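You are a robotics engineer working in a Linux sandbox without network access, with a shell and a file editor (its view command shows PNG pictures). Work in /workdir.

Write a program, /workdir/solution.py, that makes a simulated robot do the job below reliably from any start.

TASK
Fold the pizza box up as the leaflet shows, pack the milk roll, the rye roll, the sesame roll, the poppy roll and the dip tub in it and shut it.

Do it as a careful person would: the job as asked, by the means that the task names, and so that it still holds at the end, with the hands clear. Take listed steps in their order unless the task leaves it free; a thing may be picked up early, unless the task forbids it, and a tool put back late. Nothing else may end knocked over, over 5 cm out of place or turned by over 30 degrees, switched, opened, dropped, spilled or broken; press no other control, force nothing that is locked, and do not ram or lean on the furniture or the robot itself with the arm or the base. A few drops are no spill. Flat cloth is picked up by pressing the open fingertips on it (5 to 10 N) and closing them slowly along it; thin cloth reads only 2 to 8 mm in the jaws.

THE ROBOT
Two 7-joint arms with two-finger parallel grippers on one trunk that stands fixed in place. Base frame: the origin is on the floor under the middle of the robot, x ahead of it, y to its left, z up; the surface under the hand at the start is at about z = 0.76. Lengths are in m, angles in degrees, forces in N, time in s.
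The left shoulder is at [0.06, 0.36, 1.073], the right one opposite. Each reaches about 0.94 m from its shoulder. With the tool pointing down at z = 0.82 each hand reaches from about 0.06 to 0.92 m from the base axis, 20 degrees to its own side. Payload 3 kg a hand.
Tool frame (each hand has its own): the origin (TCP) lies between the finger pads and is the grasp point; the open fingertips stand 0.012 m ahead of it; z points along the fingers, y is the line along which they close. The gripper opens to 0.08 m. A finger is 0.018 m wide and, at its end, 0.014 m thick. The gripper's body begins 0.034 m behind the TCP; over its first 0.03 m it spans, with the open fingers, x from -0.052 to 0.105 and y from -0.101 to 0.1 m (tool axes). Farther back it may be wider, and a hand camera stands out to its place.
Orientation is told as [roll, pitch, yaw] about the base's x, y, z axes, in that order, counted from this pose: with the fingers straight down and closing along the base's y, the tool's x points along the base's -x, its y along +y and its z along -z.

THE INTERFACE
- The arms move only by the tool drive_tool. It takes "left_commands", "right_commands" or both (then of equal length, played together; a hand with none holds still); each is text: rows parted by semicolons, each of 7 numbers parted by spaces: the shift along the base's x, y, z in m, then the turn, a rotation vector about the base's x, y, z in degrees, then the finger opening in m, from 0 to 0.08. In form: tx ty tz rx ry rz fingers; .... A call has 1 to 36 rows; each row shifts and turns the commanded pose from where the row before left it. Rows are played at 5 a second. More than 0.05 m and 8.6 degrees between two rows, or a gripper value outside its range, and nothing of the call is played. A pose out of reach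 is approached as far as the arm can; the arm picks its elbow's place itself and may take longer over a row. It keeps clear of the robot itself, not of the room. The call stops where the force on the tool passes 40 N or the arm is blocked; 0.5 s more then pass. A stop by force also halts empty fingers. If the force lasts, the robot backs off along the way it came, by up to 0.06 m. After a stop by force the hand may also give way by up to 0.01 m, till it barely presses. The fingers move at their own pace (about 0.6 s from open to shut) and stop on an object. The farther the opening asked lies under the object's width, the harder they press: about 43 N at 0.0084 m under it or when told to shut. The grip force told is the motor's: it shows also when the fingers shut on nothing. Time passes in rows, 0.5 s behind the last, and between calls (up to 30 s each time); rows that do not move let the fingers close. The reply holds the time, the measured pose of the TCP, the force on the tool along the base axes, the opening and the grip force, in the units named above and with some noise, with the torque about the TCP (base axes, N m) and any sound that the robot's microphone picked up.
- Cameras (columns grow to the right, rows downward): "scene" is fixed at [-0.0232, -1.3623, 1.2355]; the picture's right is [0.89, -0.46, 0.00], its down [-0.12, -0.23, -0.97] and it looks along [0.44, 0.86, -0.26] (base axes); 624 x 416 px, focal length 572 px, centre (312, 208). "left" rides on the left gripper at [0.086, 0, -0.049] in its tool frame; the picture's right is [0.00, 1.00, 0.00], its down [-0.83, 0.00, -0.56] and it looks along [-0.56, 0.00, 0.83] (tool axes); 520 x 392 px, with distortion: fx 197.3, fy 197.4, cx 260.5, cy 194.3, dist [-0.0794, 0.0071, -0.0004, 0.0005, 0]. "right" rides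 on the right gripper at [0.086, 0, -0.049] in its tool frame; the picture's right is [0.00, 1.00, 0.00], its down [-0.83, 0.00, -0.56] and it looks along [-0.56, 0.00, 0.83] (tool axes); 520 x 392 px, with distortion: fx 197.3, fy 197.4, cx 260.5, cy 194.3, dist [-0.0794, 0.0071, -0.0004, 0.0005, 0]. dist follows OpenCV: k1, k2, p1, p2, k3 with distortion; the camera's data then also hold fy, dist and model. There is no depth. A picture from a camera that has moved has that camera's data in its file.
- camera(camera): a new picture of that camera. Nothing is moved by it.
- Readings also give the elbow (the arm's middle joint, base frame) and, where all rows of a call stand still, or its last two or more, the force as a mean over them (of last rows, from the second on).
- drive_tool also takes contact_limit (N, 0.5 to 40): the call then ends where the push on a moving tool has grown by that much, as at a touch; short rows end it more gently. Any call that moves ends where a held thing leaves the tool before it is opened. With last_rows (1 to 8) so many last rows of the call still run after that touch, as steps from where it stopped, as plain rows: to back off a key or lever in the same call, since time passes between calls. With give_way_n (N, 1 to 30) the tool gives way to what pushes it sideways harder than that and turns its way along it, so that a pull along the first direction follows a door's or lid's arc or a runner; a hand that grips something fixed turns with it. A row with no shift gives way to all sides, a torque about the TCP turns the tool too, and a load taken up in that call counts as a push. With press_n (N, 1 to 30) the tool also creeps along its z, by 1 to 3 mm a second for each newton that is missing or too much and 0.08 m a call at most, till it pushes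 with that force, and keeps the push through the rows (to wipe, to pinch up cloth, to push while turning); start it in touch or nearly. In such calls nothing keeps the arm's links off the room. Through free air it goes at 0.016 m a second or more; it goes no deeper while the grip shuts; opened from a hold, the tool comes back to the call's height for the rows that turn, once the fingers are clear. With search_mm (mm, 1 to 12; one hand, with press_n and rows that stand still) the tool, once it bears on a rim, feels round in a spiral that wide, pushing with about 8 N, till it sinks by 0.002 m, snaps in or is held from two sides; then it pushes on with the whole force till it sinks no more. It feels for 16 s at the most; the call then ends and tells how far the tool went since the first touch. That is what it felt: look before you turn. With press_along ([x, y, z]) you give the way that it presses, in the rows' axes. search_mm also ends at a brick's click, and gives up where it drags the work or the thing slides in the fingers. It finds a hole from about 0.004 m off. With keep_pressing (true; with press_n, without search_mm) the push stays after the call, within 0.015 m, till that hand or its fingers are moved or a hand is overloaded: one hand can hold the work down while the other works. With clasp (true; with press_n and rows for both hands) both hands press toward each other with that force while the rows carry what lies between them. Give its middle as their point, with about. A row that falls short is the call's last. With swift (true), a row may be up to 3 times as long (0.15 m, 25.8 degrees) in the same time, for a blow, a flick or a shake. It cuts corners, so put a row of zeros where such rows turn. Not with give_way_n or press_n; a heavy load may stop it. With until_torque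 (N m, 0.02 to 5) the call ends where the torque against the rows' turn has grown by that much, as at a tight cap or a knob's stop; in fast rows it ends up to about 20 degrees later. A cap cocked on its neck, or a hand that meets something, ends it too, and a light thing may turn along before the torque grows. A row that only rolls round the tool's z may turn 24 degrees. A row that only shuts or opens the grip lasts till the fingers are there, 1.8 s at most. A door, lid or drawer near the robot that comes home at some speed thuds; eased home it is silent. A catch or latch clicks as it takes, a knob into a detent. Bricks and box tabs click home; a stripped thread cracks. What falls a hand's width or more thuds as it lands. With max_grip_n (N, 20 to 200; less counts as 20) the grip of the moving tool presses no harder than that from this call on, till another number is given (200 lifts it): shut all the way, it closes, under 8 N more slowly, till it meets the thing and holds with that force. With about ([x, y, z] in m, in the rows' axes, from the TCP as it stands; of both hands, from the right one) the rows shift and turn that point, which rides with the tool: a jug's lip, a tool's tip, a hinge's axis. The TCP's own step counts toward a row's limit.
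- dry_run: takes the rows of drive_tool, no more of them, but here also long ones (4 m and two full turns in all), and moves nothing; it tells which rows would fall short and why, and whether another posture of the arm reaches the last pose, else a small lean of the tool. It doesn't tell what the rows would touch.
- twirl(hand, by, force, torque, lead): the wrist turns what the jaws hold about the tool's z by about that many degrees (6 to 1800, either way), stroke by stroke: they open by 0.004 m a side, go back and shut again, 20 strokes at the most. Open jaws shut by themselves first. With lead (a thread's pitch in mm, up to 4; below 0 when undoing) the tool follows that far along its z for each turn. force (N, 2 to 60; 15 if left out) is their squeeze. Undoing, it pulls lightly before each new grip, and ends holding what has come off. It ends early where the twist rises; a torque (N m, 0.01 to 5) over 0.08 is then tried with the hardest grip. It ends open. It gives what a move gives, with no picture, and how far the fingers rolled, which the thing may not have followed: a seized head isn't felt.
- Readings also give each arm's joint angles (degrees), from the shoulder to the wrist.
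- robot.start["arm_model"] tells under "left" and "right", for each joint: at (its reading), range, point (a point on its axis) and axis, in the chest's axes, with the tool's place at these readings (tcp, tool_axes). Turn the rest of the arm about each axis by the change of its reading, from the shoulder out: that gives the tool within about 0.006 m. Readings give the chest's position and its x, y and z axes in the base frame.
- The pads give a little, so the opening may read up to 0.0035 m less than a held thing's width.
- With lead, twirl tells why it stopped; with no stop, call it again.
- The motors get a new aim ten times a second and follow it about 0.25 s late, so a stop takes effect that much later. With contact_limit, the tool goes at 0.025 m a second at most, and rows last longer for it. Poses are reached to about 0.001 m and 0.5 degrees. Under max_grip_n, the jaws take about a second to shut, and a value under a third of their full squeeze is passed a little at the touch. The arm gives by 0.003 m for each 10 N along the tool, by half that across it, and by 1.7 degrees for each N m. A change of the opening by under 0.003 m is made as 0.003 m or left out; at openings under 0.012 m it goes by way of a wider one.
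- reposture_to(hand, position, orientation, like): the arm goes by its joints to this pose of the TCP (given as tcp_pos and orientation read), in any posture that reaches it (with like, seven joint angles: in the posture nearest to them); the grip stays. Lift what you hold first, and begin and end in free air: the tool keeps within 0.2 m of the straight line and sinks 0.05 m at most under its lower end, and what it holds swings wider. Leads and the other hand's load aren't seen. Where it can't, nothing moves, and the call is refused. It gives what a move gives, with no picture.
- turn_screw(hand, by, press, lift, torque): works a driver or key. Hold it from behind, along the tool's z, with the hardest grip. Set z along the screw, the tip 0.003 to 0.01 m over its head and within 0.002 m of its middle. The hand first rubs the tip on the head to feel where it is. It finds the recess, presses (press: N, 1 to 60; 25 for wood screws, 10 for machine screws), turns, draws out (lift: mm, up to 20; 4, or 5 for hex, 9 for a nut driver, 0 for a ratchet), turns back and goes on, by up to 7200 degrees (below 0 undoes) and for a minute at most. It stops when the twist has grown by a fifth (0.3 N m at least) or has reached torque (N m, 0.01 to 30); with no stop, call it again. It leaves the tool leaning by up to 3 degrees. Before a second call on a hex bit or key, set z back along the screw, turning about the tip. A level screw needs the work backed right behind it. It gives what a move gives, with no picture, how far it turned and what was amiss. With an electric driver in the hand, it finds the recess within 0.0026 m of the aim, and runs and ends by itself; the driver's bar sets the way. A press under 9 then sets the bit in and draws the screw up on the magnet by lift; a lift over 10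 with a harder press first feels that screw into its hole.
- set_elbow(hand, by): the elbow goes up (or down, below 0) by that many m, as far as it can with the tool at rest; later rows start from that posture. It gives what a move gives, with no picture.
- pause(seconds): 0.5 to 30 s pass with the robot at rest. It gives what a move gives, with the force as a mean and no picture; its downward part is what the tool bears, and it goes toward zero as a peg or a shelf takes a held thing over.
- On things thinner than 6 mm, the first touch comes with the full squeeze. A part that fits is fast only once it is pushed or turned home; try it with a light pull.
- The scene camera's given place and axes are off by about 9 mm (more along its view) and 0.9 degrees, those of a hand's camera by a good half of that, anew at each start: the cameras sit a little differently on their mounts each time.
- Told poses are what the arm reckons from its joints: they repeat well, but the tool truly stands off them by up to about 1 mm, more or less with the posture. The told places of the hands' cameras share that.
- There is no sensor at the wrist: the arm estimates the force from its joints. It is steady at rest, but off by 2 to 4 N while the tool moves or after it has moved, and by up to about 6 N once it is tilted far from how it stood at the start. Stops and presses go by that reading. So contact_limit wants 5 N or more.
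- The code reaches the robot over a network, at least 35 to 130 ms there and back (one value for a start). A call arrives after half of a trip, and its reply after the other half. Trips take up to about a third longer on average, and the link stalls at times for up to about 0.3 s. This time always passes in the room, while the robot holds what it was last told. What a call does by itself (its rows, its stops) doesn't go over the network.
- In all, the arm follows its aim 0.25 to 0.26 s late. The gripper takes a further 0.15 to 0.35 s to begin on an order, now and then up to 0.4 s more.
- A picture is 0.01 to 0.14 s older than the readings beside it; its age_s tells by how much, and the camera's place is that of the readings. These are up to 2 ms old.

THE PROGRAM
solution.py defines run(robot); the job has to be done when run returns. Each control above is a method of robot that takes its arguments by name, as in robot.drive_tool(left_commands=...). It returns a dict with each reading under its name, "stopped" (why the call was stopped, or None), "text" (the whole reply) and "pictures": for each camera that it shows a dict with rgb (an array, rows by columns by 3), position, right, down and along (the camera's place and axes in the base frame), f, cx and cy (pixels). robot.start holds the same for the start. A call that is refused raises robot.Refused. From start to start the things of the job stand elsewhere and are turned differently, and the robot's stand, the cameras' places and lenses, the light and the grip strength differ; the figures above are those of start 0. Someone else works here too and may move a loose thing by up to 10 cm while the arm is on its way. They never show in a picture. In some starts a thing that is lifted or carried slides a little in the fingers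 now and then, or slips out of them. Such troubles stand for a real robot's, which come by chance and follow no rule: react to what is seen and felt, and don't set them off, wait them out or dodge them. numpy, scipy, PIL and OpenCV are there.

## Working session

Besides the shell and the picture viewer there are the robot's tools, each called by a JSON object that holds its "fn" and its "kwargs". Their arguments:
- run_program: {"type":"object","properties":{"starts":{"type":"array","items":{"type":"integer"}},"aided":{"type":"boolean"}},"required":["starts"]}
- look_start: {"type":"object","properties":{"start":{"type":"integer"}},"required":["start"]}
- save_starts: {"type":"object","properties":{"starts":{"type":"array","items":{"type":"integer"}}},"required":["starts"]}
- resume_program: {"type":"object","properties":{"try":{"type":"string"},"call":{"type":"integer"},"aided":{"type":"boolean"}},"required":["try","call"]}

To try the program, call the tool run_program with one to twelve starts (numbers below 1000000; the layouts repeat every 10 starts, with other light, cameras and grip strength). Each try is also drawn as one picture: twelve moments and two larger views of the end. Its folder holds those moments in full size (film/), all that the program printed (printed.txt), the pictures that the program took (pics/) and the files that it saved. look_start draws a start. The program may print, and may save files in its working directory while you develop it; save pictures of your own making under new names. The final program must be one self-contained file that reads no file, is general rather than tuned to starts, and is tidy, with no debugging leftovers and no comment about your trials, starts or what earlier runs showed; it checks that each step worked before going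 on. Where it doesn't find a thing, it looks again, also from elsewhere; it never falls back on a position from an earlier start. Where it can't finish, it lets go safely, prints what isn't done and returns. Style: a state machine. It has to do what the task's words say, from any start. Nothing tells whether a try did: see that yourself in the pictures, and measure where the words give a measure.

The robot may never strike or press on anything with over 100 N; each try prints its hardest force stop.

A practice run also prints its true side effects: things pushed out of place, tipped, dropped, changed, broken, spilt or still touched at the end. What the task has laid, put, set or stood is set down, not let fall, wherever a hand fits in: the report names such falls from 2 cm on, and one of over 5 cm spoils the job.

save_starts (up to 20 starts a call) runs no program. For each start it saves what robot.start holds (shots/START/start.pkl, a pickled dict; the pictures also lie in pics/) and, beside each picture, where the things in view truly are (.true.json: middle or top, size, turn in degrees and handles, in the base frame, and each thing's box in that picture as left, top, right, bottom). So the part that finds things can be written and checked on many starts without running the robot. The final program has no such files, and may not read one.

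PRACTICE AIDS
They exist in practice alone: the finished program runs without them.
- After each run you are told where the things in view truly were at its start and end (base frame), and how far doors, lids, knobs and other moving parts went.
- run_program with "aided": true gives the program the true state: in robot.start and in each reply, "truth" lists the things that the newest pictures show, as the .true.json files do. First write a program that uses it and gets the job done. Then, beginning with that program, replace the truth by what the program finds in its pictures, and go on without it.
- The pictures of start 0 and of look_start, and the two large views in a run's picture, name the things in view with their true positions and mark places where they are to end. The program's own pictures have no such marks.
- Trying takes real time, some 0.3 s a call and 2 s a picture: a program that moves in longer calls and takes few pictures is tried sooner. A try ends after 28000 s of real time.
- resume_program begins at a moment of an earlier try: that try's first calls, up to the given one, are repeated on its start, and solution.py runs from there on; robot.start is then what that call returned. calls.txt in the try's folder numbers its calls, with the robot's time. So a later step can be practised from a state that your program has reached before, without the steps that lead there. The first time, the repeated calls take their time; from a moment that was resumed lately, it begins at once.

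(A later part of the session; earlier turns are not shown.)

```bash
cd /workdir; sed -n 200,470p fin/e_job.py
```

```text
            return place.pose((side * (x + gap), y, height), 180 if width else 160, lean_x=-22 if side == FAR else 4,
                              width=width, on=side * vec(-0.009, 0.0 if width else 0.014, 0))

        arms.over(RIGHT, at(box, 0.012, 0.012))
        arms.go(RIGHT, at(box, 0.012), step=0.003)
        arms.go(RIGHT, *[at(place) for place in places], at(places[-1], 0.008, 0.005), step=0.006)
        self.box = places[-1]
        arms.go(RIGHT, at(self.box, 0.008, 0.05))
        self.locate([self.view_from(RIGHT, self.box.pose((0.05, GRAVITY_Y, 0.18), 180, width=0.08))])
        return self.place_blank

    def start_far_side(self):
        """Pins the far side and tilts the rest of the blank up, so that the far side stands off the table."""
        arms, name = self.arms, ('side', FAR)
        if not self.mounts[LEFT].any():
            views = self.look(RIGHT)
            views += [self.view_from(LEFT, self.box.pose((x, y, 0.18), yaw, width=0.08))
                      for yaw, x, y in ((0, 0.02, 0.1), (-90, 0, 0.1), (-180, 0.03, 0.1))]
            self.calibrate(LEFT, views)
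        box, self.creases = self.box, [name, 'back wall']

        def under(angle, gap=0.0):
            along, down = vec(-cos(angle), 0, sin(angle)), vec(-sin(angle), 0, -cos(angle))
            rim = vec(HALF_X - gap, 0.075, CARD / 2) + (2 * HALF_X + WALL) * along + CARD / 2 * down
            lean = np.interp(angle, (0, 30), (35, 25))
            return box.pose(rim, -180 - lean / 4, lean_x=-lean, lean_y=15, on=(0.009, 0, -0.017))

        arms.over(LEFT, box.pose((-0.18, 0.08, 0.04), -180))
        arms.go(LEFT, under(0, 0.025))
        arms.hold(RIGHT, box.pose((HALF_X + 0.028, -0.035, CARD), 180, lean_x=8))
        arms.go(LEFT, under(0, 0.004), step=0.01)
        arms.go(LEFT, *[under(angle) for angle in (*np.linspace(0, 62, 16), *np.linspace(62, 30, 6))])
        arms.release(RIGHT)
        arms.go(RIGHT, arms.aim[RIGHT].moved(box.way(0.02, 0, 0.05)))
        arms.go(LEFT, *[under(angle) for angle in np.linspace(30, 0, 12)], under(0, 0.025),
                box.pose((-0.18, 0.08, 0.04), -180))
        self.box, self.bends[name] = Frame(*box.world((0.024, 0, 0))[:2], box.angle - 2.5), 24
        self.look(*HANDS)
        self.expect(name, 15)
        return self.near_side

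    # ------------------------------------------------------------ sides and ears

    def fold_side(self, side):
        """Pushes a side far over, so that it springs back to upright."""
        arms, box, name = self.arms, self.box, ('side', side)
        hand, start = LEFT if side == NEAR else RIGHT, min(self.bend(name), 80)

        def at(angle):
            panel = fold({name: angle})[name]
            lean = np.interp(angle, (90, 140), (-35, -25)) if side == NEAR else 20
            if side == FAR and angle < 90:
                tips = np.maximum(panel.at(WALL, 0.06) - vec(0, 0, 0.013), (-1, -1, 0.005))
                return against(box, panel, tips, 180, lean, way=(1, 0, 0))
            return against(box, panel, panel.at(np.interp(angle, (90, 140), (0.04, 0.047)), 0.06), side * 180, lean)

        arms.over(hand, box.pose((side * 0.18, -side * 0.07, 0.06), side * 180))
        arms.go(hand, at(start).moved(box.way(side * 0.02, 0, 0.005)))
        arms.go(hand, at(start).moved(box.way(side * 0.01, 0, 0)), step=0.01)
        arms.go(hand, *[at(angle) for angle in np.linspace(start, 146, 26)])
        arms.press(hand, 29, box.way(-side * sin(20), 0, -cos(20)), limit=0.03)
        arms.go(hand, *[at(angle) for angle in np.linspace(146, 68, 10)])
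        self.bends.update({name: 88, ('ear', side, FRONT): -28, ('ear', side, BACK): -28})

    def near_side(self):
        self.creases = SIDES + ['back wall']
        self.arms.hold(RIGHT, self.box.pose((0.005, -0.1, CARD), 180))
        self.fold_side(NEAR)
        self.arms.over(LEFT, self.box.pose((-0.1, 0.17, 0.13), -180))
        self.look(*HANDS)
        self.expect(('side', NEAR), 80)
        return self.far_side

    def far_side(self):
        self.arms.hold(LEFT, self.box.pose((-0.005, 0.1, CARD), 0))
        self.fold_side(FAR)
        self.creases, self.bends['back wall'] = SIDES, 0.0
        self.look(RIGHT)
        self.expect(('side', FAR), 80)
        return self.back_ears

    def shift_blank(self, x):
        """Slides the blank by its far side to this x, and as near to the left arm as the goods allow."""
        arms, goal = self.arms, Frame(x, min(-0.15, self.goods_y - 0.27), 0)
        if np.linalg.norm(goal.origin - self.box.origin) < 0.005 and abs(self.box.angle) < 1.5:
            return
        self.stand_aside(LEFT)
        grips = [place.pose((HALF_X, -0.03, 0.022), 90) for place in (self.box, goal)]
        arms.over(RIGHT, grips[0].opened(0.03))
        arms.wait(RIGHT, 0.0)
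        arms.go(RIGHT, grips[0].raised(0.0005), grips[1].raised(0.0005), grips[1], step=0.015, swing=2)
        arms.wait(RIGHT, 0.03)
        self.box = goal
        self.look(*HANDS)

    def fold_ear(self, side, end):
        """Squeezes an ear onto its side like pliers, so that it springs back to square.

        The fingers begin low and rise, which lifts the ear over the edge of the flat panel beside it."""
        arms, box, hand = self.arms, self.box, LEFT if end == FRONT else RIGHT
        corner = vec(side * (HALF_X + 0.035 * cos(self.bends['side', side])), end * 0.093, 0)

        def at(angle, gap=0.0):
            reach, half = np.interp(angle, (0, 120), (0.038, 0.045)), angle / 2
            depth, height = reach * sin(half) - CARD / 2 * cos(half) - 0.009 - gap, np.interp(angle, (-8, 24), (0.013, 0.023))
            return box.pose(corner - vec(side * depth * cos(half), end * depth * sin(half), -height),
                            -end * (90 + side * (90 - half)), width=min(0.08, 2 * reach * cos(half) + CARD * sin(half)))

        start = np.clip(self.bends['ear', side, end] - 4, -30, 70)
        arms.over(hand, at(start, 0.016).opened(0.08))
        arms.go(hand, at(start, 0.008), *[at(angle) for angle in np.linspace(start, 160, 26)], *[at(160)] * 3)
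        arms.wait(hand, 0.08)
        arms.go(hand, *[at(angle, 0.004).opened(0.08) for angle in np.linspace(160, 75, 8)])
        self.bends['ear', side, end] = 87

    def fold_ears(self, end):
        names = [name for name in EARS if name[2] == end and self.bends[name] < 73]
        self.creases = SIDES + names
        for name in names:
            self.fold_ear(*name[1:])
        self.look(LEFT if end == FRONT else RIGHT)
        for name in names:
            self.expect(name, 73)
        self.creases = SIDES

    def back_ears(self):
        """The lid is pressed flat first, or an ear would catch on its edge."""
        self.shift_blank(max(self.box.x, 0.53))
        if self.bend(('side', NEAR)) < 78:
            return self.near_side
        self.arms.hold(LEFT, self.box.pose((-0.005, 0.1, CARD), 0))
        self.arms.hold(RIGHT, self.box.pose((0, -0.18, CARD), 90))
        self.fold_ears(BACK)
        return self.front_ears

    def front_ears(self):
        self.shift_blank(self.edge + ON_TABLE)
        self.arms.hold(RIGHT, self.box.pose((0, -0.16, CARD), 90))
        self.fold_ears(FRONT)
        return self.square_sides

    def square_sides(self):
        """Nudges both sides upright, so that the ears lie where the inner wall will close over them."""
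        arms, box = self.arms, self.box
        if RIGHT not in arms.holds:
            arms.hold(RIGHT, box.pose((0, -0.16, CARD), 90))
        for side in (NEAR, FAR):
            outside, inside, clear = (box.pose((side * (HALF_X + CARD / 2 + 0.009 + gap), 0.06, 0.04), -180)
                                      for gap in (0.016, -0.003, 0.006))
            arms.over(LEFT, outside)
            arms.go(LEFT, inside, clear, step=0.004)
            self.bends['side', side] = 90
        self.look(*HANDS)
        for name in SIDES:
            self.expect(name, 84, 96)
        return self.front_wall

    # ------------------------------------------------------------ the front wall

    def front_wall(self):
        """Lifts the front wall by the overhanging edge of the inner wall."""
        self.creases = ['front wall']
        if self.bend('front wall') >= 20:
            return self.inner_wall
        self.shift_blank(self.edge + ON_TABLE)
        arms, box = self.arms, self.box

        def at(angle, gap=0.0):
            panel = fold({'front wall': angle, 'wall top': 0.06 * angle, 'inner wall': 0.05 * angle})['inner wall']
            return against(box, panel, panel.at(0.02, -0.075), -180, lean_x=-38, gap=gap)

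        outside = at(0, 0.005).moved(box.way(-0.025, 0, 0))
        arms.repose(LEFT, outside.raised(0.16), UNDER_RIM)
        arms.go(LEFT, outside)
        arms.hold(RIGHT, box.pose((0, -0.122, CARD), 180))
        arms.go(LEFT, at(0, 0.003), step=0.01)
        arms.go(LEFT, *[at(angle) for angle in (*np.linspace(0, 90, 20), *np.linspace(90, 28, 10))])
        arms.go(LEFT, at(28).moved(box.way(-0.04, 0, 0)))
        arms.go(LEFT, arms.above(LEFT, 0.19))
        self.bends['front wall'] = 36
        arms.repose(LEFT, box.pose((0, 0.2, 0.18), -90), ELBOWS_OUT[LEFT])
        arms.wait(LEFT, 0.08)
        self.locate([self.view(LEFT)])
        self.expect('front wall', 20)
        return self.inner_wall

    def inner_wall(self):
        """Raises the front wall, rolls its top over the ears and pinches the inner wall down.

        If the top is curled from an earlier attempt, the fingers take another way, so as not to catch it edge on."""
        arms, box, width, start = self.arms, self.box, 0.04, self.bends['front wall']
        curled, sprung = self.bend('wall top') + self.bend('inner wall'), start < 75
        self.creases = ['front wall', 'wall top', 'inner wall']
        if sprung:
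            arms.clicks = 0
        if RIGHT not in arms.holds:
            arms.hold(RIGHT, box.pose((0, -0.122, CARD), 180))

        def inner(wall, curl):
            return fold({'front wall': wall, 'wall top': 0.52 * curl, 'inner wall': 0.48 * curl})['inner wall']

        def behind(wall, curl, gap=0.0):
            panel, lean = inner(wall, curl), np.interp(wall + curl, (60, 120), (22, 0))
            corner = panel.at(0.0525) - vec(0, 0, np.interp(wall, (30, 90), (0.02, 0.009)))
            tips = corner - BASE.pose(corner, -180, lean_y=lean).axes[:, 1] * (width / 2 + 0.014)
            return against(box, panel, tips, -180, lean_y=lean, gap=gap, width=width, fingers=(1,), way=(0, 1, 0))

        def upon(wall, curl, u, back):
            return box.pose(inner(wall, curl).at(u, 0, -CARD / 2), -180, width=width, on=(0, width / 2 + back, 0))

        def round_curl(wall, lean, opening, gap=0.0):
            """One finger under the front wall, the other over the curled inner wall."""
            tip = fold({'front wall': wall})['front wall'].at(0.04, 0, -CARD / 2) + vec(0, gap, 0)
            return box.pose(tip, -180, lean_y=lean, width=opening, on=(0, -opening / 2, 0))

        def jaws(opening, height, y=None):
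            return box.pose((0, y or 0.099 - opening / 2, height), -180, width=opening)

        if sprung and curled < 15:
            arms.over(LEFT, behind(start, 0, 0.015), 0.16)
            arms.go(LEFT, *[behind(wall, 0.12 * (wall - start)) for wall in np.linspace(start, 90, 14)])
            arms.go(LEFT, behind(90, 14), behind(90, 22), *[upon(90, curl, 0.044, 0.014) for curl in np.linspace(30, 60, 6)],
                    *[upon(wall, curl, 0.044, 0.014) for wall, curl in np.linspace((90, 60), (88, 90), 6)],
                    *[upon(88, curl, 0.03, 0) for curl in np.linspace(90, 112, 5)])
        elif sprung and curled < 75:
            legs = [*np.linspace((start, curled), (68, 104), 16), *np.linspace((68, 104), (88, 104), 10)]
            arms.over(LEFT, upon(start, curled, 0.036, 0.036), 0.16)
            arms.go(LEFT, *[upon(*leg, 0.036, 0.014) for leg in legs])
        else:
            arms.over(LEFT, round_curl(start, 40, 0.08, 0.015), 0.16)
            arms.go(LEFT, *[round_curl(wall, 40, 0.08) for wall in np.linspace(start, 86, 12)], *[round_curl(86, 40, 0.055)] * 4,
                    *[round_curl(86, *leg) for leg in np.linspace((40, 0.055), (0, width), 11)])
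        arms.go(LEFT, upon(88, 112, 0.03, 0).raised(-0.022), *[jaws(0.033, 0.0285)] * 2, jaws(0.033, 0.016), step=0.003)
        # The pinch jolts the box, so the pinning hand eases off first.
        arms.go(RIGHT, arms.aim[RIGHT].raised(0.004))
        arms.go(LEFT, *[jaws(0.026, 0.016)] * 2, *[jaws(0.02, 0.016)] * 2,
                *[jaws(0, 0.016, y) for y in (0.09, 0.092, 0.093, 0.093)])
        return self.lock_tabs

    def lock_tabs(self):
        """Rocks the pinched wall and presses its top with the palm, till the tabs click into their slots."""
        arms, box = self.arms, self.box

        def rocked(lean, width=0.0):
            return box.pose((0, 0.093, 0.036), -180, lean_y=lean, width=width, on=(0, 0, -0.02))

        arms.wait(LEFT, 0.0)
        if not 0.005 < arms.read(LEFT, 'gripper_width') < 0.028:
            raise Failed('the fingers do not hold the doubled wall')
        if not arms.clicks:
            arms.go(LEFT, rocked(10), rocked(10), swing=3)
        for lean in (5, 2, 0, -3, -6):
            if not arms.clicks:
                arms.go(LEFT, rocked(lean), swing=0.7)
        arms.go(LEFT, *[rocked(0, 0.016)] * 3)
        arms.go(LEFT, rocked(0, 0.016).raised(-0.005), step=0.003)
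        arms.press(LEFT, 20, limit=0.01)
        arms.go(LEFT, rocked(0, 0.016))
        if not arms.clicks:
            return self.lock_tabs
        self.bends.update({'front wall': 90, 'wall top': 88, 'inner wall': 92})
        self.creases = []
        if not agrees(self.look(*HANDS), self.box, self.bends, 0.3, ['front wall', 'wall top']):
            self.creases = ['front wall', 'wall top', 'inner wall']
            raise Failed('the front wall has sprung open')
        self.locked = True
        return self.back_wall
```

```bash
cd /workdir; cat fin/f_lid.py fin/g_pack.py fin/h_shut.py
```

```text
    # ------------------------------------------------------------ the lid's creases

    def stand_aside(self, hand):
        side = SIDE_OF[hand]
        self.arms.over(hand, BASE.pose((0.5, self.box.y - 0.38 * side, 0.26), 90 * side, width=0.08), 0.2)

    def grip_side(self, hand):
        """Pinches a side: the left hand the near one, the right hand the far one, leaning clear of the lid."""
        arms = self.arms
        if hand in arms.grips:
            return
        if hand == RIGHT:
            grip = self.box.pose((HALF_X, 0.045, 0.031), 90, lean_y=25, width=0.03)
        else:
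            grip = self.box.pose((-HALF_X, 0.045, 0.022), -90, width=0.03)
        self.stand_aside(LEFT if hand == RIGHT else RIGHT)
        arms.repose(hand, grip.raised(0.13), LEANING_OUT if hand == RIGHT else None)
        arms.go(hand, grip)
        arms.pinch(hand)

    def carry(self, hand, goal):
        """Slides the box by the pinched side. It turns while it is farthest from the robot."""
        arms, box, grip = self.arms, self.box, self.arms.aim[hand]

        def at(share):
            way = box.toward(goal, min(1, 1.5 * share) if goal.x > box.x else max(0, 1.5 * share - 0.5))
            return grip.carried(box, Frame(way.x, way.y, box.toward(goal, share).angle))

        rows = 3 + int(max(abs(goal.angle - box.angle) / 4, np.linalg.norm(goal.origin - box.origin) / 0.012))
        arms.go(hand, *[at(share).raised(0.0005) for share in np.linspace(0, 1, rows)], at(1))
        self.box = goal

    def lid_place(self, x, angle=-90):
        return Frame(x, min(-0.15, self.goods_y - 0.19), angle)

    def wing_grip(self, side, back, angle, width=0.0, out=0.0):
        panels = fold({'back wall': back, ('wing', side): angle})
        wing = panels['wing', side]
        return pinch(self.box, wing.at(0.033, side * WING_AT), wing.u, panels['lid'].u, width, out)

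    def back_wall(self):
        """Turns the lid toward the robot, out over the table's edge, and lifts it by a wing till the back wall stands."""
        arms = self.arms
        self.grip_side(RIGHT)
        self.carry(RIGHT, self.lid_place(min(self.edge + 0.24, 0.65)))
        self.look(LEFT)
        self.creases, start = ['back wall'], self.bend('back wall')

        def at(back, *grip):
            return self.wing_grip(NEAR, back, *grip)

        arms.repose(LEFT, at(start, 25, 0.045, 0.04).raised(0.17), AT_FLAT_WING)
        arms.go(LEFT, at(start, 25, 0.045, 0.04).raised(-0.008))
        arms.go(LEFT, at(start, 25, 0.045).raised(-0.008), step=0.01)
        arms.pinch(LEFT, at(start, 25))
        arms.go(LEFT, *[at(back, 18) for back in np.linspace(start, 92, 20)])
        arms.check_grip(LEFT)
        arms.go(LEFT, *[at(back, 8) for back in np.linspace(92, LID_REST, 10)])
        arms.let_go(LEFT, 0.04, 0.07)
        self.bends['back wall'] = LID_REST
        return self.flap

    def flap(self):
        """Creases the lid's flap, but only so far that its spring will hold the lid shut."""
        arms, back, start = self.arms, self.bend('back wall'), self.bend('flap')
        box = self.lid_place(0.67, -105)

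        def at(angle, width=0.0, out=0.0):
            flap = fold({'back wall': back, 'flap': angle})['flap']
            return pinch(box, flap.at(0.036, 0.064), cos(65) * flap.u + sin(65) * flap.v,
                         sin(65) * flap.u - cos(65) * flap.v, width, out)

        if RIGHT not in arms.grips:
            self.grip_side(RIGHT)
            arms.repose(LEFT, at(start, 0.07, 0.11).raised(0.1), AT_FLAT_WING)
        arms.go(LEFT, at(start, 0.07, 0.11))
        self.carry(RIGHT, box)
        arms.go(LEFT, at(start, 0.07), step=0.02)
        arms.pinch(LEFT)
        arms.go(LEFT, *[at(angle) for angle in np.linspace(start, 100, 15)])
        arms.check_grip(LEFT)
        arms.go(LEFT, *[at(angle) for angle in np.linspace(100, 50, 8)])
        arms.let_go(LEFT, 0.03, 0.11)
        self.bends['flap'] = 50
        return self.wings

    def lid_between_hands(self):
        """Lays the box so that both hands can get at the wings."""
        arms = self.arms
        self.grip_side(RIGHT)
        self.carry(RIGHT, self.lid_place(max(0.6, self.edge + 0.115)))
        arms.let_go(RIGHT, 0.03, 0.1)
        arms.go(RIGHT, arms.aim[RIGHT].moved(vec(0, -0.15, 0.08)))

    def wings(self):
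        """Pinches both wings and turns them up, one after the other, so that the hands pass each other."""
        arms, back, low = self.arms, self.bend('back wall'), 44
        start = min(low, np.mean([self.bend(name) for name in WINGS]))
        far_off = [RIGHT] if RIGHT in arms.grips else HANDS
        self.lid_between_hands()

        def at(hand, angle, *grip):
            return self.wing_grip(SIDE_OF[hand], back, angle, *grip)

        def both(angle, *grip):
            return {hand: at(hand, angle, *grip) for hand in HANDS}

        for hand in far_off:
            arms.repose(hand, at(hand, start, 0.07, 0.07).raised(0.08), AT_WING[hand])
        arms.move([both(start, 0.07, 0.06)])
        arms.move([both(start, 0.07)], step=0.02)
        for hand in HANDS:
            arms.pinch(hand)
        for hand in HANDS:
            arms.go(hand, *[at(hand, angle) for angle in np.linspace(start, 102, 16)])
            arms.check_grip(hand)
            arms.go(hand, *[at(hand, angle) for angle in np.linspace(102, low, 9)])
        arms.move([both(low, 0.03)] * 3 + [both(low, 0.03, 0.05)])
        arms.grips.clear()
        self.bends.update(dict.fromkeys(WINGS, low))
        return self.square_wings

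    def square_wings(self):
        """Squeezes both wings flat onto the lid like pliers, so that they spring back to square."""
        arms, panels, wide = self.arms, fold({'back wall': self.bend('back wall')}), 0.036
        start = min(self.bend(name) for name in WINGS)
        if abs(self.box.angle + 90) > 8:
            self.lid_between_hands()

        def both(slope, out, up, width=wide, on=0.014):
            """The point `on` behind the upper fingertip lies `out` from and `up` over each wing's hinge."""
            poses = {}
            for hand, side in SIDE_OF.items():
                wing = panels['wing', side]
                back, across = cos(slope) * wing.u + sin(slope) * wing.n, cos(slope) * wing.n - sin(slope) * wing.u
                tips = wing.at(out, side * WING_AT, up) - across * (width / 2 + on)
                poses[hand] = pinch(self.box, tips, back, panels['lid'].u, width, TIP)
            return poses

        def edge(angle, gap=0.0):
            return both(70, 0.045 * cos(angle) + CARD / 2 + gap, 0.045 * sin(angle) - np.interp(angle, (50, 90), (0.016, 0.012)))

        def face(angle, slope):
            return both(slope, 0.034 * cos(angle) + CARD / 2, 0.034 * sin(angle))

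        def jaws(out, width, middle=0.01):
            return both(0, out, middle + width / 2, width, 0.0)

        clear = both(70, 0.08, 0.12, on=0.0)
        arms.move([clear])
        for hand in HANDS:
            arms.repose(hand, clear[hand], AT_WING[hand])
        arms.move([both(70, 0.06, 0.06), edge(start, 0.012)] + [edge(angle) for angle in np.linspace(start, 90, 7)]
                  + [face(96, 70)] + [face(102, slope) for slope in np.linspace(70, 0, 11)])
        arms.move([jaws(-0.011, wide, 0.006), jaws(-0.016, wide)] + [jaws(-0.016, 0.024)] * 3
                  + [jaws(out, 0.024) for out in (-0.022, -0.028, -0.034, -0.04)] + [jaws(-0.04, 0.0)] * 4)
        squeezed = [arms.read(hand, 'gripper_width') for hand in HANDS]
        arms.move([jaws(-0.04, 0.07)] * 3 + [jaws(-0.04, 0.07, 0.026)] * 2
                  + [jaws(0.025, 0.07, 0.026), both(30, 0.06, 0.06, on=0.0), clear], step=0.02)
        if not all(0.004 < width < 0.012 for width in squeezed):
            raise Failed('a wing has slipped past the fingers')
        self.bends.update(dict.fromkeys(WINGS, 93))
        return self.turn_back

    def turn_back(self):
        """Turns the box's front to the goods, with the lid over the table again, and checks the lid's creases."""
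        arms = self.arms
        if self.box.angle < -98:
            self.lid_between_hands()
        self.look(*HANDS)
        self.grip_side(LEFT)
        for room in (0.19, 0.172):
            self.carry(LEFT, Frame(max(self.edge + 0.11, 0.5), min(-0.105, self.goods_y - room), 0))
        arms.let_go(LEFT, 0.03, 0.08)
        self.creases = ['back wall', 'flap'] + WINGS
        self.look(*HANDS)
        wings = min(self.bend(name) for name in WINGS)
        for state, angle, least in ((self.back_wall, self.bend('back wall'), 12), (self.flap, self.bend('flap'), 25),
                                    (self.wings, wings, 35), (self.square_wings, wings, 84)):
            if angle < least:
                return state
        self.folded = True
        return self.find_good

    # ------------------------------------------------------------ packing

    def spot(self, name):
        x, y, yaw = SPOTS[name]
        return Good(*self.box.world((x, y, 0))[:2], self.box.angle + yaw, CARD)

    def sight(self, pose, reach):
        """Looks from a pose, notes the goods within a reach of it, and tells whether the next good is among them."""
        view = self.view_from(LEFT, pose)
        low, high = (np.clip(pose.p[:2] + way * reach, (self.edge, -1), (self.edge + 0.36, 1)) for way in (-1, 1))
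        found = Sorter(view).goods(low, high, self.box if self.folded else None, self.goods)
        self.goods.update({name: good for name, good in found.items() if name not in self.packed})
        return self.good in found

    def sight_box(self):
        return self.sight(self.box.pose((0, -0.025, 0.125), -90, width=0.08), 0.13)

    def lies_well(self):
        """Whether the good lies at its spot, clear of where the wings and the flap come down."""
        x, y, _ = self.box.local(self.goods[self.good].origin)
        return np.hypot(*(vec(x, y) - SPOTS[self.good][:2])) < 0.011 and abs(x) < 0.063 and y < 0.06

    def find_good(self):
        """Chooses the next good. If its place is not known, looks for it in the box and over the table."""
        self.good = next((name for name in GOODS if name not in self.packed), None)
        if self.good is None:
            return self.raise_lid
        self.arms.go(LEFT, self.arms.above(LEFT, 0.12))
        posts = [BASE.pose((self.edge + x, self.goods_y + y, 0.2), 0, width=JAWS)
                 for x, y in ((0.14, 0.05), (0.25, 0.0), (0.2, 0.2), (0.1, -0.05), (0.27, -0.15))]
        if self.good in self.goods or self.sight_box() or any(self.sight(post, 0.22) for post in posts):
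            return self.grasp
        raise Failed(f'the {self.good} is not seen')

    def grasp_yaw(self):
        """The yaw that meets two flat sides of the good and leaves the hand most room."""
        good = self.goods[self.good]
        others = [other.origin for name, other in self.goods.items() if name != self.good]
        yaws = np.arange(-180, 46, 15) if self.good == TUB else good.angle % 90 + np.arange(-270, 1, 90)

        def merit(yaw):
            hand = Frame(good.x, good.y, yaw)
            fingers = hand.world([(x, y, 0) for x in (-0.009, 0.009) for y in (-0.052, -0.034, 0.034, 0.052)])
            body = hand.world([(0.055, 0, 0), (-0.11, 0, 0)] + [(x, y, 0) for x in (-0.025, 0.025) for y in (-0.1, 0.1)])
            room = [0.012, self.edge + 0.335 - body[:, 0].max()]
            room += [np.linalg.norm(fingers - other, axis=1).min() - 0.029 for other in others]
            walls = np.abs(np.abs(self.box.local(fingers)[:, :2] / (HALF_X, HALF_Y)).max(1) - 1) * HALF_X
            return min(*room, walls.min() - 0.008) - 2e-5 * abs(yaw + 45)

        return max((yaw for yaw in yaws if -200 < yaw < 70), key=merit)

    def grasp(self):
        """Comes down over the good in stages, looking again at each, and shuts the fingers till they feel it."""
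        arms, yaw = self.arms, 0.0

        def over(height):
            return BASE.pose((*self.goods[self.good].origin[:2], height), yaw, width=JAWS)

        def lost():
            del self.goods[self.good]
            return self.find_good

        if not (self.sight_box() if self.goods[self.good].floor == CARD else self.sight(over(0.12), 0.13)):
            return lost()
        if self.lies_well():
            self.packed.append(self.good)
            return self.find_good
        before, yaw = self.goods[self.good], self.grasp_yaw()
        arms.go(LEFT, over(0.075))
        seen = any(self.sight(over(height), 0.13) for height in (0.075 if before.floor == CARD else 0.05, 0.09, 0.12))
        if not seen or np.linalg.norm(self.goods[self.good].origin - before.origin) > 0.006:
            arms.go(LEFT, arms.above(LEFT, 0.075))
            return self.grasp
        arms.go(LEFT, over(arms.aim[LEFT].p[2] - TABLE_Z - TIP), over(self.goods[self.good].floor + GRIP_HEIGHT), step=0.012)
        for width in GRIPS:
            arms.wait(LEFT, width)
            if arms.squeeze(LEFT) > FELT:
                self.in_hand = True
                return self.stow
            arms.wait(LEFT, JAWS)
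        raise Failed(f'the fingers do not feel the {self.good}')

    def set_down(self, place):
        """Carries the good just over the walls and sets it down."""
        arms, width = self.arms, self.arms.aim[LEFT].width
        yaw, low = wrap(2 * place.angle, -120) / 2, place.floor + GRIP_HEIGHT + 0.002

        def at(height, opening=width):
            return BASE.pose((place.x, place.y, height), yaw, width=opening)

        arms.go(LEFT, arms.above(LEFT, 0.08), at(0.08), step=0.025)
        arms.go(LEFT, at(low), step=0.012)
        self.in_hand = False
        arms.go(LEFT, *[at(low, 0.058)] * 3, at(0.075, 0.058), step=0.015)

    def stow(self):
        """Lifts the good and, unless it has stayed behind, sets it down at its spot. The next look tells whether it lies there."""
        arms = self.arms
        arms.go(LEFT, arms.above(LEFT, 0.08), step=0.015)
        if self.sight(arms.aim[LEFT], 0.012) and arms.squeeze(LEFT) < FELT:
            self.in_hand = False
            return self.grasp
        self.set_down(self.spot(self.good))
        self.goods[self.good] = self.spot(self.good)
        return self.grasp

    # ------------------------------------------------------------ shutting

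    def at_front(self, y, z, width=0.0, lean=35):
        """The left fingers, slanting down onto a point before the box."""
        return self.box.pose((0, y, z), -90, lean_y=lean, width=width, on=(-0.009, 0, 0))

    def astride(self, angle):
        """The right hand with one finger on the lid and the other behind the back wall."""
        y = -0.0985 + ASTRIDE * cos(40)
        z = WALL + 0.0006 + (CARD / 2 + (y + HALF_Y) * cos(angle)) / sin(angle)
        return self.box.pose((0, y, z), 0, lean_y=-40, width=ASTRIDE, on=(0, ASTRIDE / 2, 0))

    def raise_lid(self):
        """The right hand pushes the back wall upright and the lid over, while the left one keeps the box from sliding."""
        arms = self.arms
        self.creases = ['back wall', 'lid']
        self.look(*HANDS)
        box, start, sprung = self.box, self.bend('back wall'), self.bend('lid')

        def push(back, angle, u, lean=45, yaw=90):
            lid = fold({'back wall': back, 'lid': angle})['lid']
            tips = lid.at(u) - BASE.pose(lid.origin, yaw, lean_y=-lean).axes[:, 1] * (ASTRIDE / 2 + 0.007)
            return against(box, lid, tips, yaw, lean_y=-lean, width=ASTRIDE)

        if sprung < 25:
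            path = [push(back, 0, 0.172) for back in np.linspace(start, 88, 14)] + [push(88, 0, u) for u in np.linspace(0.16, 0.06, 8)]
            legs, end = np.linspace((0, 0.058, 45), (46, 0.058, 40), 12), 50
        else:
            path = [push(back, sprung, 0.012) for back in np.linspace(start, 90, 14)]
            legs, end = np.linspace((sprung, 0.012, 45), (54, 0.056, 30), 12), 63
        path += [push(90.5, *leg) for leg in legs] + [push(90.5, *legs[-1], yaw) for yaw in np.linspace(90, 0, 13)]
        behind = path[0].moved(box.way(0, -0.06, -0.01))
        arms.repose(RIGHT, box.pose((0, box.local(behind.p)[1], 0.22), 90))
        arms.move([{LEFT: self.at_front(0.13, 0.14, 0.07), RIGHT: behind.moved(box.way(0, -0.01, 0.06))},
                   {LEFT: self.at_front(0.11, 0.048, 0.07), RIGHT: behind}])
        arms.move([{LEFT: self.at_front(0.098, 0.048, 0.07), RIGHT: behind.toward(path[0], 0.8)}], step=0.01)
        arms.go(RIGHT, *path, self.astride(end))
        arms.go(LEFT, self.at_front(0.15, 0.06, 0.07))
        self.bends.update({'back wall': 90, 'lid': end})
        return self.tuck_flap

    def tuck_flap(self):
        """The left fingers' side pushes the flap's edge in; the right hand lowers the lid till the edge slips behind the wall."""
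        arms = self.arms
        _, y, z = fold({**self.bends, 'lid': AJAR})['flap'].at(0.0455)
        arms.go(LEFT, self.at_front(0.16, 0.14, lean=0))
        arms.go(RIGHT, self.astride(AJAR), step=0.002)
        arms.go(LEFT, self.at_front(y + 0.02, z - 0.01, lean=0))
        arms.go(LEFT, self.at_front(y + 0.0065, z - 0.014, lean=0), self.at_front(0.0835, 0.0595, lean=0), step=0.005)
        arms.go(RIGHT, self.astride(88), step=0.001)
        # A short slide along the edge frees it, should it stick to the fingers.
        arms.go(LEFT, arms.aim[LEFT].moved(self.box.way(0.008, 0, 0)), step=0.002)
        arms.go(LEFT, self.at_front(0.096, 0.062, lean=0), self.at_front(0.096, 0.1, lean=0), step=0.01)
        self.bends.update({'lid': 86, 'flap': 40})
        view = self.view_from(LEFT, self.box.pose((0, 0.03, 0.14), -90))
        before_wall = self.box.world([(x, 0.116, 0.06) for x in np.linspace(-0.05, 0.05, 11)])
        flap_is_outside = np.median(tints(view.sample(view.rgb, view.project(before_wall)[None]))[..., 0]) > 0.3
        return self.tuck_flap if flap_is_outside else self.press_lid

    def press_lid(self):
        """Presses the lid down flush, takes both hands away and looks whether it stays shut."""
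        arms = self.arms

        def on_top(height):
            return self.box.pose((0, 0.06, height), -90, lean_y=10)

        arms.go(LEFT, on_top(0.115))
        arms.go(LEFT, on_top(0.056), on_top(0.056), step=0.005)
        arms.go(LEFT, on_top(0.1), step=0.01)
        arms.go(RIGHT, arms.aim[RIGHT].moved(self.box.way(0, -0.03, 0.04)))
        self.bends.update({'back wall': 88, 'lid': 92, 'flap': 88})
        self.look(*HANDS)
        if self.bend('back wall') + self.bend('lid') < 174:
            self.bends['flap'] = 35
            raise Failed('the lid stands open')
        return None


def run(robot):
    job = Job(robot)
    job.work(job.survey)
```

```bash
cd /workdir; ls runs/115_start3094 | head -100; grep -n "" runs/115_start3094/log.txt | cut -c1-220 | sed -n 1,60p
```

```text
calls.txt
film
film.png
goods016.pkl
log.txt
look014.pkl
look023.pkl
look029.pkl
look032.pkl
look038.pkl
look055.pkl
look078.pkl
look097.pkl
look108.pkl
look130.pkl
look141.pkl
look155.pkl
look165.pkl
look177.pkl
look204.pkl
look212.pkl
look253.pkl
look265.pkl
look277.pkl
look298.pkl
look310.pkl
look322.pkl
look345.pkl
look350.pkl
look355.pkl
look360.pkl
look365.pkl
look370.pkl
pics
printed.txt
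solution.py
state000.pkl
state014.pkl
state017.pkl
state023.pkl
state029.pkl
state055.pkl
state078.pkl
state097.pkl
state130.pkl
state155.pkl
state165.pkl
state177.pkl
state184.pkl
state204.pkl
state219.pkl
state226.pkl
state239.pkl
state253.pkl
state277.pkl
state298.pkl
state322.pkl
1:@0 survey
2:   look 14 (0.563 -0.320 15.8) err 0.8 -0.3 -0.2 1089/1124 | 
3:@14 survey_goods
4:   see 16 None False 5
5:@17 place_blank
6:   look 23 (0.534 -0.319 2.3) err 0.5 -0.6 0.1 200/201 | 
7:@23 place_blank
8:   look 29 (0.450 -0.321 1.1) err 0.7 -1.0 -0.1 139/139 | 
9:@29 place_blank
10:@29 start_far_side
11:   look 32 (0.450 -0.321 1.1) err 0.2 0.3 -0.1 78/78 | 
12:   look 38 (0.450 -0.321 1.1) err -1.1 -0.4 0.2 396/402 | 
13:   look 55 (0.475 -0.321 -0.9) err -0.6 -0.3 0.3 170/180 | sf 23/? bw 1/2
14:@55 near_side
15:   look 78 (0.477 -0.321 -1.9) err -1.1 -0.4 0.5 183/195 | sn 88/? sf 23/? bw 0/0
16:@78 far_side
17:   look 97 (0.475 -0.323 -2.3) err 1.3 -0.1 -0.4 90/91 | sn 88/89 sf 90/89
18:@97 back_ears
19:   look 108 (0.530 -0.280 -0.2) err 0.4 -0.4 0.1 345/364 | sn 88/? sf 89/?
20:   look 130 (0.532 -0.283 -0.2) err 1.1 -0.8 -0.3 145/147 | sn 85/86 sf 85/85 efB 89/87 enB 86/85
21:@130 front_ears
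22:   look 141 (0.450 -0.278 -0.2) err 0.7 -0.5 0.1 214/228 | sn 85/? sf 91/?
23:   look 155 (0.451 -0.277 0.0) err -0.2 -0.9 0.1 64/69 | sn 85/? sf 84/? efF 86/86 enF 86/86
24:@155 square_sides
25:   look 165 (0.450 -0.278 0.2) err -0.2 -0.3 0.1 192/196 | sn 90/? sf 90/?
26:@165 front_wall
27:   look 177 (0.453 -0.277 -1.0) err 0.0 0.1 0.5 77/78 | fw 40/?
28:@177 inner_wall
29:   - 181 inner_wall stopped in row 15 (left hand): the held thing left the tool; the commanded pose is now the
30:@184 lock_tabs
31:   look 204 (0.453 -0.276 -0.2) err -0.0 -0.1 0.0 185/212 | 
32:@204 back_wall
33:   look 212 (0.642 -0.202 -90.0) err 0.6 -0.0 0.4 161/164 | 
34:@219 flap
35:@226 wings
36:@239 square_wings
37:   ! 244 square_wings stopped in row 11 (right hand): the force on the tool passed its limit at 42 N (the readin
38:square_wings: stopped in row 11 (right hand): the force on the tool passed its limit at 42 N (the readings are from after the stop)
39:   look 253 (0.666 -0.313 -136.0) err -1.3 1.5 0.4 316/400 | bw 18/23
40:@253 turn_back
41:   look 265 (0.598 -0.202 -90.2) err -0.5 0.7 0.1 280/313 | bw 22/23
42:   look 277 (0.512 -0.184 0.0) err -1.5 -0.1 0.2 279/331 | bw 22/? flap 41/38 wn 118/91 wf 55/55
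43:@277 square_wings
44:   ! 289 square_wings stopped in row 10 (right hand): the force on the tool passed its limit at 41 N (the readin
45:square_wings: stopped in row 10 (right hand): the force on the tool passed its limit at 41 N (the readings are from after the stop)
46:   look 298 (0.730 -0.192 -116.2) err -1.5 1.9 0.1 370/446 | bw 27/27 flap 37/38 wn 101/95 wf 46/56
47:@298 turn_back
48:   look 310 (0.598 -0.202 -90.1) err -0.1 0.6 0.2 293/320 | bw 27/26 flap 37/? wn 103/95 wf 38/56
49:   look 322 (0.512 -0.185 0.0) err -1.0 0.2 -0.2 261/303 | bw 25/? flap 41/39 wn 108/95 wf 56/56
50:@322 square_wings
51:   ! 334 square_wings stopped in row 10 (left hand): the force on the tool passed its limit at 40 N (the reading
52:square_wings: stopped in row 10 (left hand): the force on the tool passed its limit at 40 N (the readings are from after the stop)
53:   - 335 square_wings stopped in row 5 (right hand): the held thing left the tool; the commanded pose is now the
54:   - 337 square_wings stopped in row 1 (left hand): the held thing left the tool; the commanded pose is now the 
55:   look 345 (0.586 -0.282 -162.4) err -38.1 -72.1 72.4 4/324 | bw 25/? flap 41/38 wn 108/96 wf 56/?
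56:turn_back: the box does not look as it should
57:   look 350 (0.586 -0.282 -162.4) err -38.1 -72.1 72.4 4/322 | bw 25/? flap 41/38 wn 108/96 wf 56/?
58:turn_back: the box does not look as it should
59:   look 355 (0.586 -0.282 -162.4) err -38.1 -72.1 72.4 2/323 | bw 25/? flap 41/38 wn 108/96 wf 56/?
60:turn_back: the box does not look as it should
```

```bash
cd /workdir; cat dev/harness.py; cat mk.py; cat cat.py
```

```text
# ================================================================ development harness
import pickle, base64, time, traceback
TRUE_NAMES = {'right side': ('side', NEAR), 'left side': ('side', FAR), 'right lid wing': ('wing', NEAR), 'left lid wing': ('wing', FAR), 'lid flap': 'flap',
              'right front ear': ('ear', NEAR, FRONT), 'right back ear': ('ear', NEAR, BACK), 'left front ear': ('ear', FAR, FRONT), 'left back ear': ('ear', FAR, BACK)}
PIV = {'right side': (-.0915, 0), 'left side': (.0915, 0), 'front wall': (0, .0965), 'back wall': (0, -.0965)}
def short(k):
    return ''.join(w[0] for w in k.split()) if isinstance(k, str) and ' ' in k else k if isinstance(k, str) else k[0][0] + 'nf'[k[1] > 0] + ('BF'[k[2] > 0] if len(k) > 2 else '')
def true_box(T):
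    T = {k.replace('pizza box ', ''): t for k, t in T.items()}
    bends = {TRUE_NAMES.get(k, k): t['now'] for k, t in T.items() if 'now' in t}
    t = T.get('pizza box')
    if not t: return None, bends
    th = wrap(t['yaw'] - 180)
    A = np.array([(0, 0)] + [PIV[k] for k in PIV if k in T], float); B = np.array([t['centre'][:2]] + [T[k]['pivot'][:2] for k in PIV if k in T]); a, c = A - A.mean(0), B - B.mean(0)
    if len(A) > 2: th = 0.4 * th + 0.6 * np.degrees(np.arctan2((a[:, 0] * c[:, 1] - a[:, 1] * c[:, 0]).sum(), (a * c).sum()))
    return Frame(*(B.mean(0) - turn((0, 0, 1), th)[:2, :2] @ A.mean(0)), th), bends
class Spy:
    def __init__(s, robot): s.r, s.T, s.n, s.start, s.Refused = robot, {}, CALL0, robot.start, robot.Refused; s.felt = []; s.hand = LEFT
    def __getattr__(s, name):
        def call(**kw):
            try: r = getattr(s.r, name)(**kw); s.n += 1
            except s.Refused as e: print('   ! refused', s.n, s.job.state, name, kw.get('hand'), str(e)[:100], [s.job.arms.reply[h + '_joint angles'] for h in HANDS]); raise
            if name == 'camera': s.T.update({t['name']: t for t in r.get('truth', [])})
            else: s.T = {}
            if name == 'pause': s.felt.append('%.1f/%.1f' % (r[s.hand + '_gripper_width'] * 1000, r[s.hand + '_finger_force']))
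            if r.get('stopped'): print('   -' if 'left the tool' in r['stopped'] and s.job.state in ('grasp', 'exp', 'inner_wall', 'square_wings') else '   !', s.n, s.job.state, r['stopped'][:90])
            for l in r['text'].split('\n'):
                if 'out of reach' in l: print('   !', s.n, l[:200])
                if l.startswith('heard') and 'click' not in l: print('   ~', s.n, l[:80])
            return r
        return call
_squeeze = Arms.squeeze
def squeeze(self, hand):
    self.robot.felt = []; self.robot.hand = hand; r = _squeeze(self, hand)
    print('   feel %.1f %.1f/%.1f' % (self.aim[hand].width * 1000, self.read(hand, 'gripper_width') * 1000, self.read(hand, 'finger_force')), *self.robot.felt, '= %.2f' % r); return r
Arms.squeeze = squeeze
class Dev(Job):
    def view(self, hand):
        v = Job.view(self, hand)
        if SAVE and hand == LEFT and self.state in ('survey_goods', 'find_good', 'grasp', 'stow', 'tuck_flap'):
            pickle.dump({'view': (v.hand, v.picture, v.spheres, v.mount.copy()), 'true': {k: t for k, t in self.robot.T.items() if k in GOODS}, 'box': self.box and vars(self.box), 'edge': self.edge, 'state': self.state, 'good': self.good, 'packed': list(self.packed), 'hand': (self.arms.aim[LEFT].p, self.arms.aim[LEFT].yaw)}, open('goods%03d.pkl' % self.robot.n, 'wb'))
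        return v
    def calibrate(self, hand, views): self.logged(lambda: Job.calibrate(self, hand, views), views, [], True)
    def locate(self, views): self.logged(lambda: Job.locate(self, views), views, self.creases)
    def logged(self, call, views, creases, calibrate=False):
        before = (self.box, dict(self.bends)); error = None
        try: call()
        except Failed as e: error = e
        F, bends = true_box(self.robot.T); ag = '%d/%d' % agreement(views, self.box, self.bends)
        if SAVE: pickle.dump({'views': [(v.hand, v.picture, v.spheres, v.mount.copy()) for v in views], 'before': (vars(before[0]), before[1]), 'creases': list(creases), 'true': F and vars(F), 'bends': bends, 'state': self.state}, open('look%03d.pkl' % self.robot.n, 'wb'))
        if F:
            e = F.local(self.box.origin) * 1000
            print('   look %d (%.3f %.3f %.1f) err %.1f %.1f %.1f %s |' % (self.robot.n, F.x, F.y, F.angle, e[0], e[1], self.box.angle - F.angle, ag), ' '.join('%s %.0f/%s' % (short(k), self.bends.get(k, 0), '%.0f' % bends[k] if k in bends else '?') for k in creases))
            if CHEAT == 1 and not calibrate: self.box = F; self.bends.update(bends); error = None
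        else: print('   look %d (%.3f %.3f %.1f) %s |' % (self.robot.n, self.box.x, self.box.y, self.box.angle, ag), ' '.join('%s %.0f' % (short(k), self.bends.get(k, 0)) for k in creases))
        if error: raise error
    def sight(self, pose, reach):
        old = dict(self.goods); R = Job.sight(self, pose, reach); found = self.goods[self.good] if R else None
        if self.state == 'stow':
            if R: print('   ! stayed behind', self.robot.n, self.good)
            return R
        t = self.robot.T.get(self.good); true = t and Good(*t['centre'][:2], t['yaw'], round(t['foot_top_z'][0] - TABLE_Z, 4))
        if true and self.good in old and self.state == 'grasp' and np.linalg.norm(true.origin - old[self.good].origin) > 0.02: print('   moved', self.good, np.round((true.origin - old[self.good].origin)[:2] * 1000), true.floor, 'hand z', round(self.arms.aim[LEFT].p[2] - 0.772, 3))
        if true: print('   see', self.robot.n, self.good, found and '%s yaw %.0f floor %.3f/%.3f' % (np.round((found.origin - true.origin)[:2] * 1000), wrap(4 * (found.angle - true.angle)) / 4, found.floor, true.floor), 'lies %s tilt %.0f' % (np.round((self.box.local(true.origin)[:2] - SPOTS[self.good][:2]) * 1000), t['tilt']) if abs(self.box.local(true.origin)[1]) < .09 else '')
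        else: print('   see', self.robot.n, self.good, bool(found), len(self.goods))
        return R
    def peek(self, tag, cameras=('scene', LEFT)):
        if not VERBOSE: return
        if self.state == 'stow':
            self.view(LEFT); t = self.robot.T.get(self.good); a = self.arms.aim[LEFT]
            return print('   peek', self.robot.n, tag, t and np.round(a.axes.T @ (t['centre'] - a.p) * 1000), t and t['tilt'], self.arms.read(LEFT, 'gripper_width'), self.arms.read(LEFT, 'finger_force'))
        for c in cameras: self.robot.camera(camera=c)
        F, b = true_box(self.robot.T); print('   peek', self.robot.n, tag, F and np.round(self.box.local(F.origin)[:2] * 1000), F and round(F.angle - self.box.angle, 1), ' '.join('%s %.0f' % (short(k), b[k]) for k in (['back wall', 'lid', 'flap'] + WINGS if self.locked else self.creases) if k in b), np.round(self.arms.read(LEFT, 'contact_force')), np.round(self.arms.read(RIGHT, 'contact_force')))
    def step(self, state):
        self.state = state.__name__
        pickle.dump({'state': self.state, 'job': {k: v for k, v in vars(self).items() if k not in ('robot', 'arms', 'box', 'goods')}, 'goods': {k: (g.x, g.y, g.angle, g.floor) for k, g in self.goods.items()}, 'grips': self.arms.grips, 'box': self.box and (self.box.x, self.box.y, self.box.angle),
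                     'aim': {h: (p.p, p.lean, p.yaw, p.width) for h, p in self.arms.aim.items()}, 'holds': self.arms.holds, 'reply': {k: v for k, v in self.arms.reply.items() if k not in ('pictures', 'truth')}}, open('state%03d.pkl' % self.robot.n, 'wb'))
        print('@%d %s' % (self.robot.n, self.state))
        if self.state == STOP: return None
        try: return state(self)
        except Failed as e:
            if RETRY: raise
            print('   FAILED', e); return None
STATES = 'survey survey_table survey_goods place_blank start_far_side near_side far_side back_ears front_ears square_sides front_wall inner_wall lock_tabs back_wall flap wings square_wings turn_back find_good grasp stow raise_lid tuck_flap press_lid'.split()
def _wrap(name):
    def state(self): return self.step(getattr(Job, name))
    state.__name__ = name; setattr(Dev, name, state)
for _name in STATES: _wrap(_name)
import builtins
LOG = []
def print(*a):
    LOG.append(' '.join(map(str, a))); open('log.txt', 'a').write(LOG[-1] + '\n')
    if RESUME or any(k in LOG[-1] for k in ('FAILED', 'EXPECT', '   !', '   ~', 'moved', 'not done')) or LOG[-1][0] not in ' @': builtins.print(LOG[-1])
def run(robot):
    spy = Spy(robot)
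    if RESUME:
        S = pickle.loads(base64.b64decode(RESUME)); spy.start = S['reply']; job = Dev(spy); vars(job).update(S['job']); job.box = S['box'] and Frame(*S['box'])
        job.arms.aim = {h: Pose(*p) for h, p in S['aim'].items()}; job.arms.holds = S['holds']; job.arms.grips = S.get('grips', set()); job.goods = {k: Good(*g) for k, g in S.get('goods', {}).items()}; state = getattr(job, S['state'])
    else: job = Dev(spy); state = job.survey
    spy.job = job
    if TRACE:
        play = job.arms.play
        def traced(hands, path):
            done = 0
            if len(path) < 12: return play(hands, path)
            for i in range(0, len(path), TRACE):
                done += play(hands, path[i:i + TRACE])
                if job.arms.reply['stopped']: break
                job.peek('%s %d/%d w %.4f %.4f' % (''.join(h[0] for h in hands), done, len(path), *[job.arms.read(h, 'gripper_width') for h in HANDS]), ('scene', hands[0]))
            return done
        job.arms.play = traced
    if 'exp' in globals(): job.state = 'exp'; return exp(job)
    job.work(state)
"""mk.py [final] [RESUME=run@call] [STOP=state] [CHEAT=1] [SAVE=1] [VERBOSE=0] [RETRY=1]"""
import sys, glob, base64, subprocess
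src = ''.join(open(f).read() for f in sorted(glob.glob('/workdir/fin/*.py')))
if 'final' not in sys.argv:
    o = dict(RESUME='', STOP='', CHEAT='0', SAVE='1', VERBOSE='1', RETRY='0', TRACE='0', EXP=''); o.update(a.split('=') for a in sys.argv[1:]); call = 0; blob = ''
    if o['RESUME']:
        run, call = o['RESUME'].split('@'); call = int(call)
        f = glob.glob('/workdir/runs/%s*/**/state%03d.pkl' % (run, call), recursive=True)[0]; blob = base64.b64encode(open(f, 'rb').read()).decode(); print('resume', f)
    src += '\n\nRESUME = %r\nCALL0 = %d\nSTOP = %r\n' % (blob, call, o['STOP']) + ''.join('%s = %s\n' % (k, o[k]) for k in ('CHEAT', 'SAVE', 'VERBOSE', 'RETRY', 'TRACE')) + open('/workdir/dev/harness.py').read()
if 'final' not in sys.argv and o['EXP']: src += open('/workdir/tmp/%s.py' % o['EXP']).read()
open('/workdir/solution.py', 'w').write(src)
subprocess.run([sys.executable, '-c', 'import solution'], cwd='/workdir')
import sys,glob,cv2,numpy as np
# cat.py RUN name[:x0,y0,x1,y1] ... -> tmp/v.png
d=sorted(glob.glob('/workdir/runs/%s*'%sys.argv[1]))[-1]; ims=[]
for a in sys.argv[2:]:
    n,*c=a.split(':'); f=(glob.glob(d+'/pics/'+n+'*.png')+glob.glob(d+'/'+n+'*.png'))[0]; im=cv2.imread(f)
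    if c: x0,y0,x1,y1=map(int,c[0].split(',')); im=im[y0:y1,x0:x1]
    ims.append(cv2.resize(im,None,fx=392/im.shape[0],fy=392/im.shape[0],interpolation=cv2.INTER_CUBIC)[:392])
rows=[np.hstack(ims[i:i+3]) for i in range(0,len(ims),3)]; W=max(r.shape[1] for r in rows)
cv2.imwrite('/workdir/tmp/v.png',np.vstack([np.pad(r,((0,0),(0,W-r.shape[1]),(0,0))) for r in rows]))
```

```bash
cd /workdir; python mk.py final; sed -n 226,250p runs/115_start3094/calls.txt | cut -c1-260; ls runs/115_start3094/pics | sed -n 20,70p; cat runs/115_start3094/printed.txt | head -30
```

```text
226 463.0 s drive_tool
227 465.4 s drive_tool
228 467.6 s drive_tool
229 469.9 s drive_tool
230 473.7 s reposture_to
231 476.1 s drive_tool
232 477.3 s drive_tool
233 479.2 s drive_tool
234 481.2 s drive_tool
235 488.0 s drive_tool
236 491.9 s drive_tool
237 498.8 s drive_tool
238 502.8 s drive_tool
239 504.7 s drive_tool
240 506.3 s drive_tool
241 508.4 s reposture_to
242 509.5 s reposture_to
243 516.7 s drive_tool
244 520.2 s drive_tool
245 522.6 s drive_tool
246 523.6 s drive_tool
247 525.5 s drive_tool
248 526.5 s drive_tool
249 532.6 s drive_tool
250 535.2 s reposture_to
019_left.png
028_right.json
028_right.png
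036_right.json
036_right.png
040_right.json
040_right.png
042_left.json
042_left.png
045_left.json
045_left.png
047_left.json
047_left.png
069_left.json
069_left.png
070_right.json
070_right.png
097_left.json
097_left.png
098_right.json
098_right.png
121_right.json
121_right.png
133_left.json
133_left.png
134_right.json
134_right.png
160_right.json
160_right.png
171_left.json
171_left.png
172_right.json
172_right.png
189_left.json
189_left.png
199_left.json
199_left.png
200_right.json
200_right.png
213_left.json
213_left.png
242_left.json
242_left.png
243_right.json
243_right.png
251_left.json
251_left.png
296_left.json
296_left.png
297_right.json
297_right.png
   ! 244 square_wings stopped in row 11 (right hand): the force on the tool passed its limit at 42 N (the readin
square_wings: stopped in row 11 (right hand): the force on the tool passed its limit at 42 N (the readings are from after the stop)
   ! 289 square_wings stopped in row 10 (right hand): the force on the tool passed its limit at 41 N (the readin
square_wings: stopped in row 10 (right hand): the force on the tool passed its limit at 41 N (the readings are from after the stop)
   ! 334 square_wings stopped in row 10 (left hand): the force on the tool passed its limit at 40 N (the reading
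square_wings: stopped in row 10 (left hand): the force on the tool passed its limit at 40 N (the readings are from after the stop)
turn_back: the box does not look as it should
turn_back: the box does not look as it should
turn_back: the box does not look as it should
turn_back: the box does not look as it should
turn_back: the box does not look as it should
turn_back: the box does not look as it should
Not done: folding the box, packing the milk roll, packing the rye roll, packing the sesame roll, packing the poppy roll, packing the dip tub, shutting the box
```

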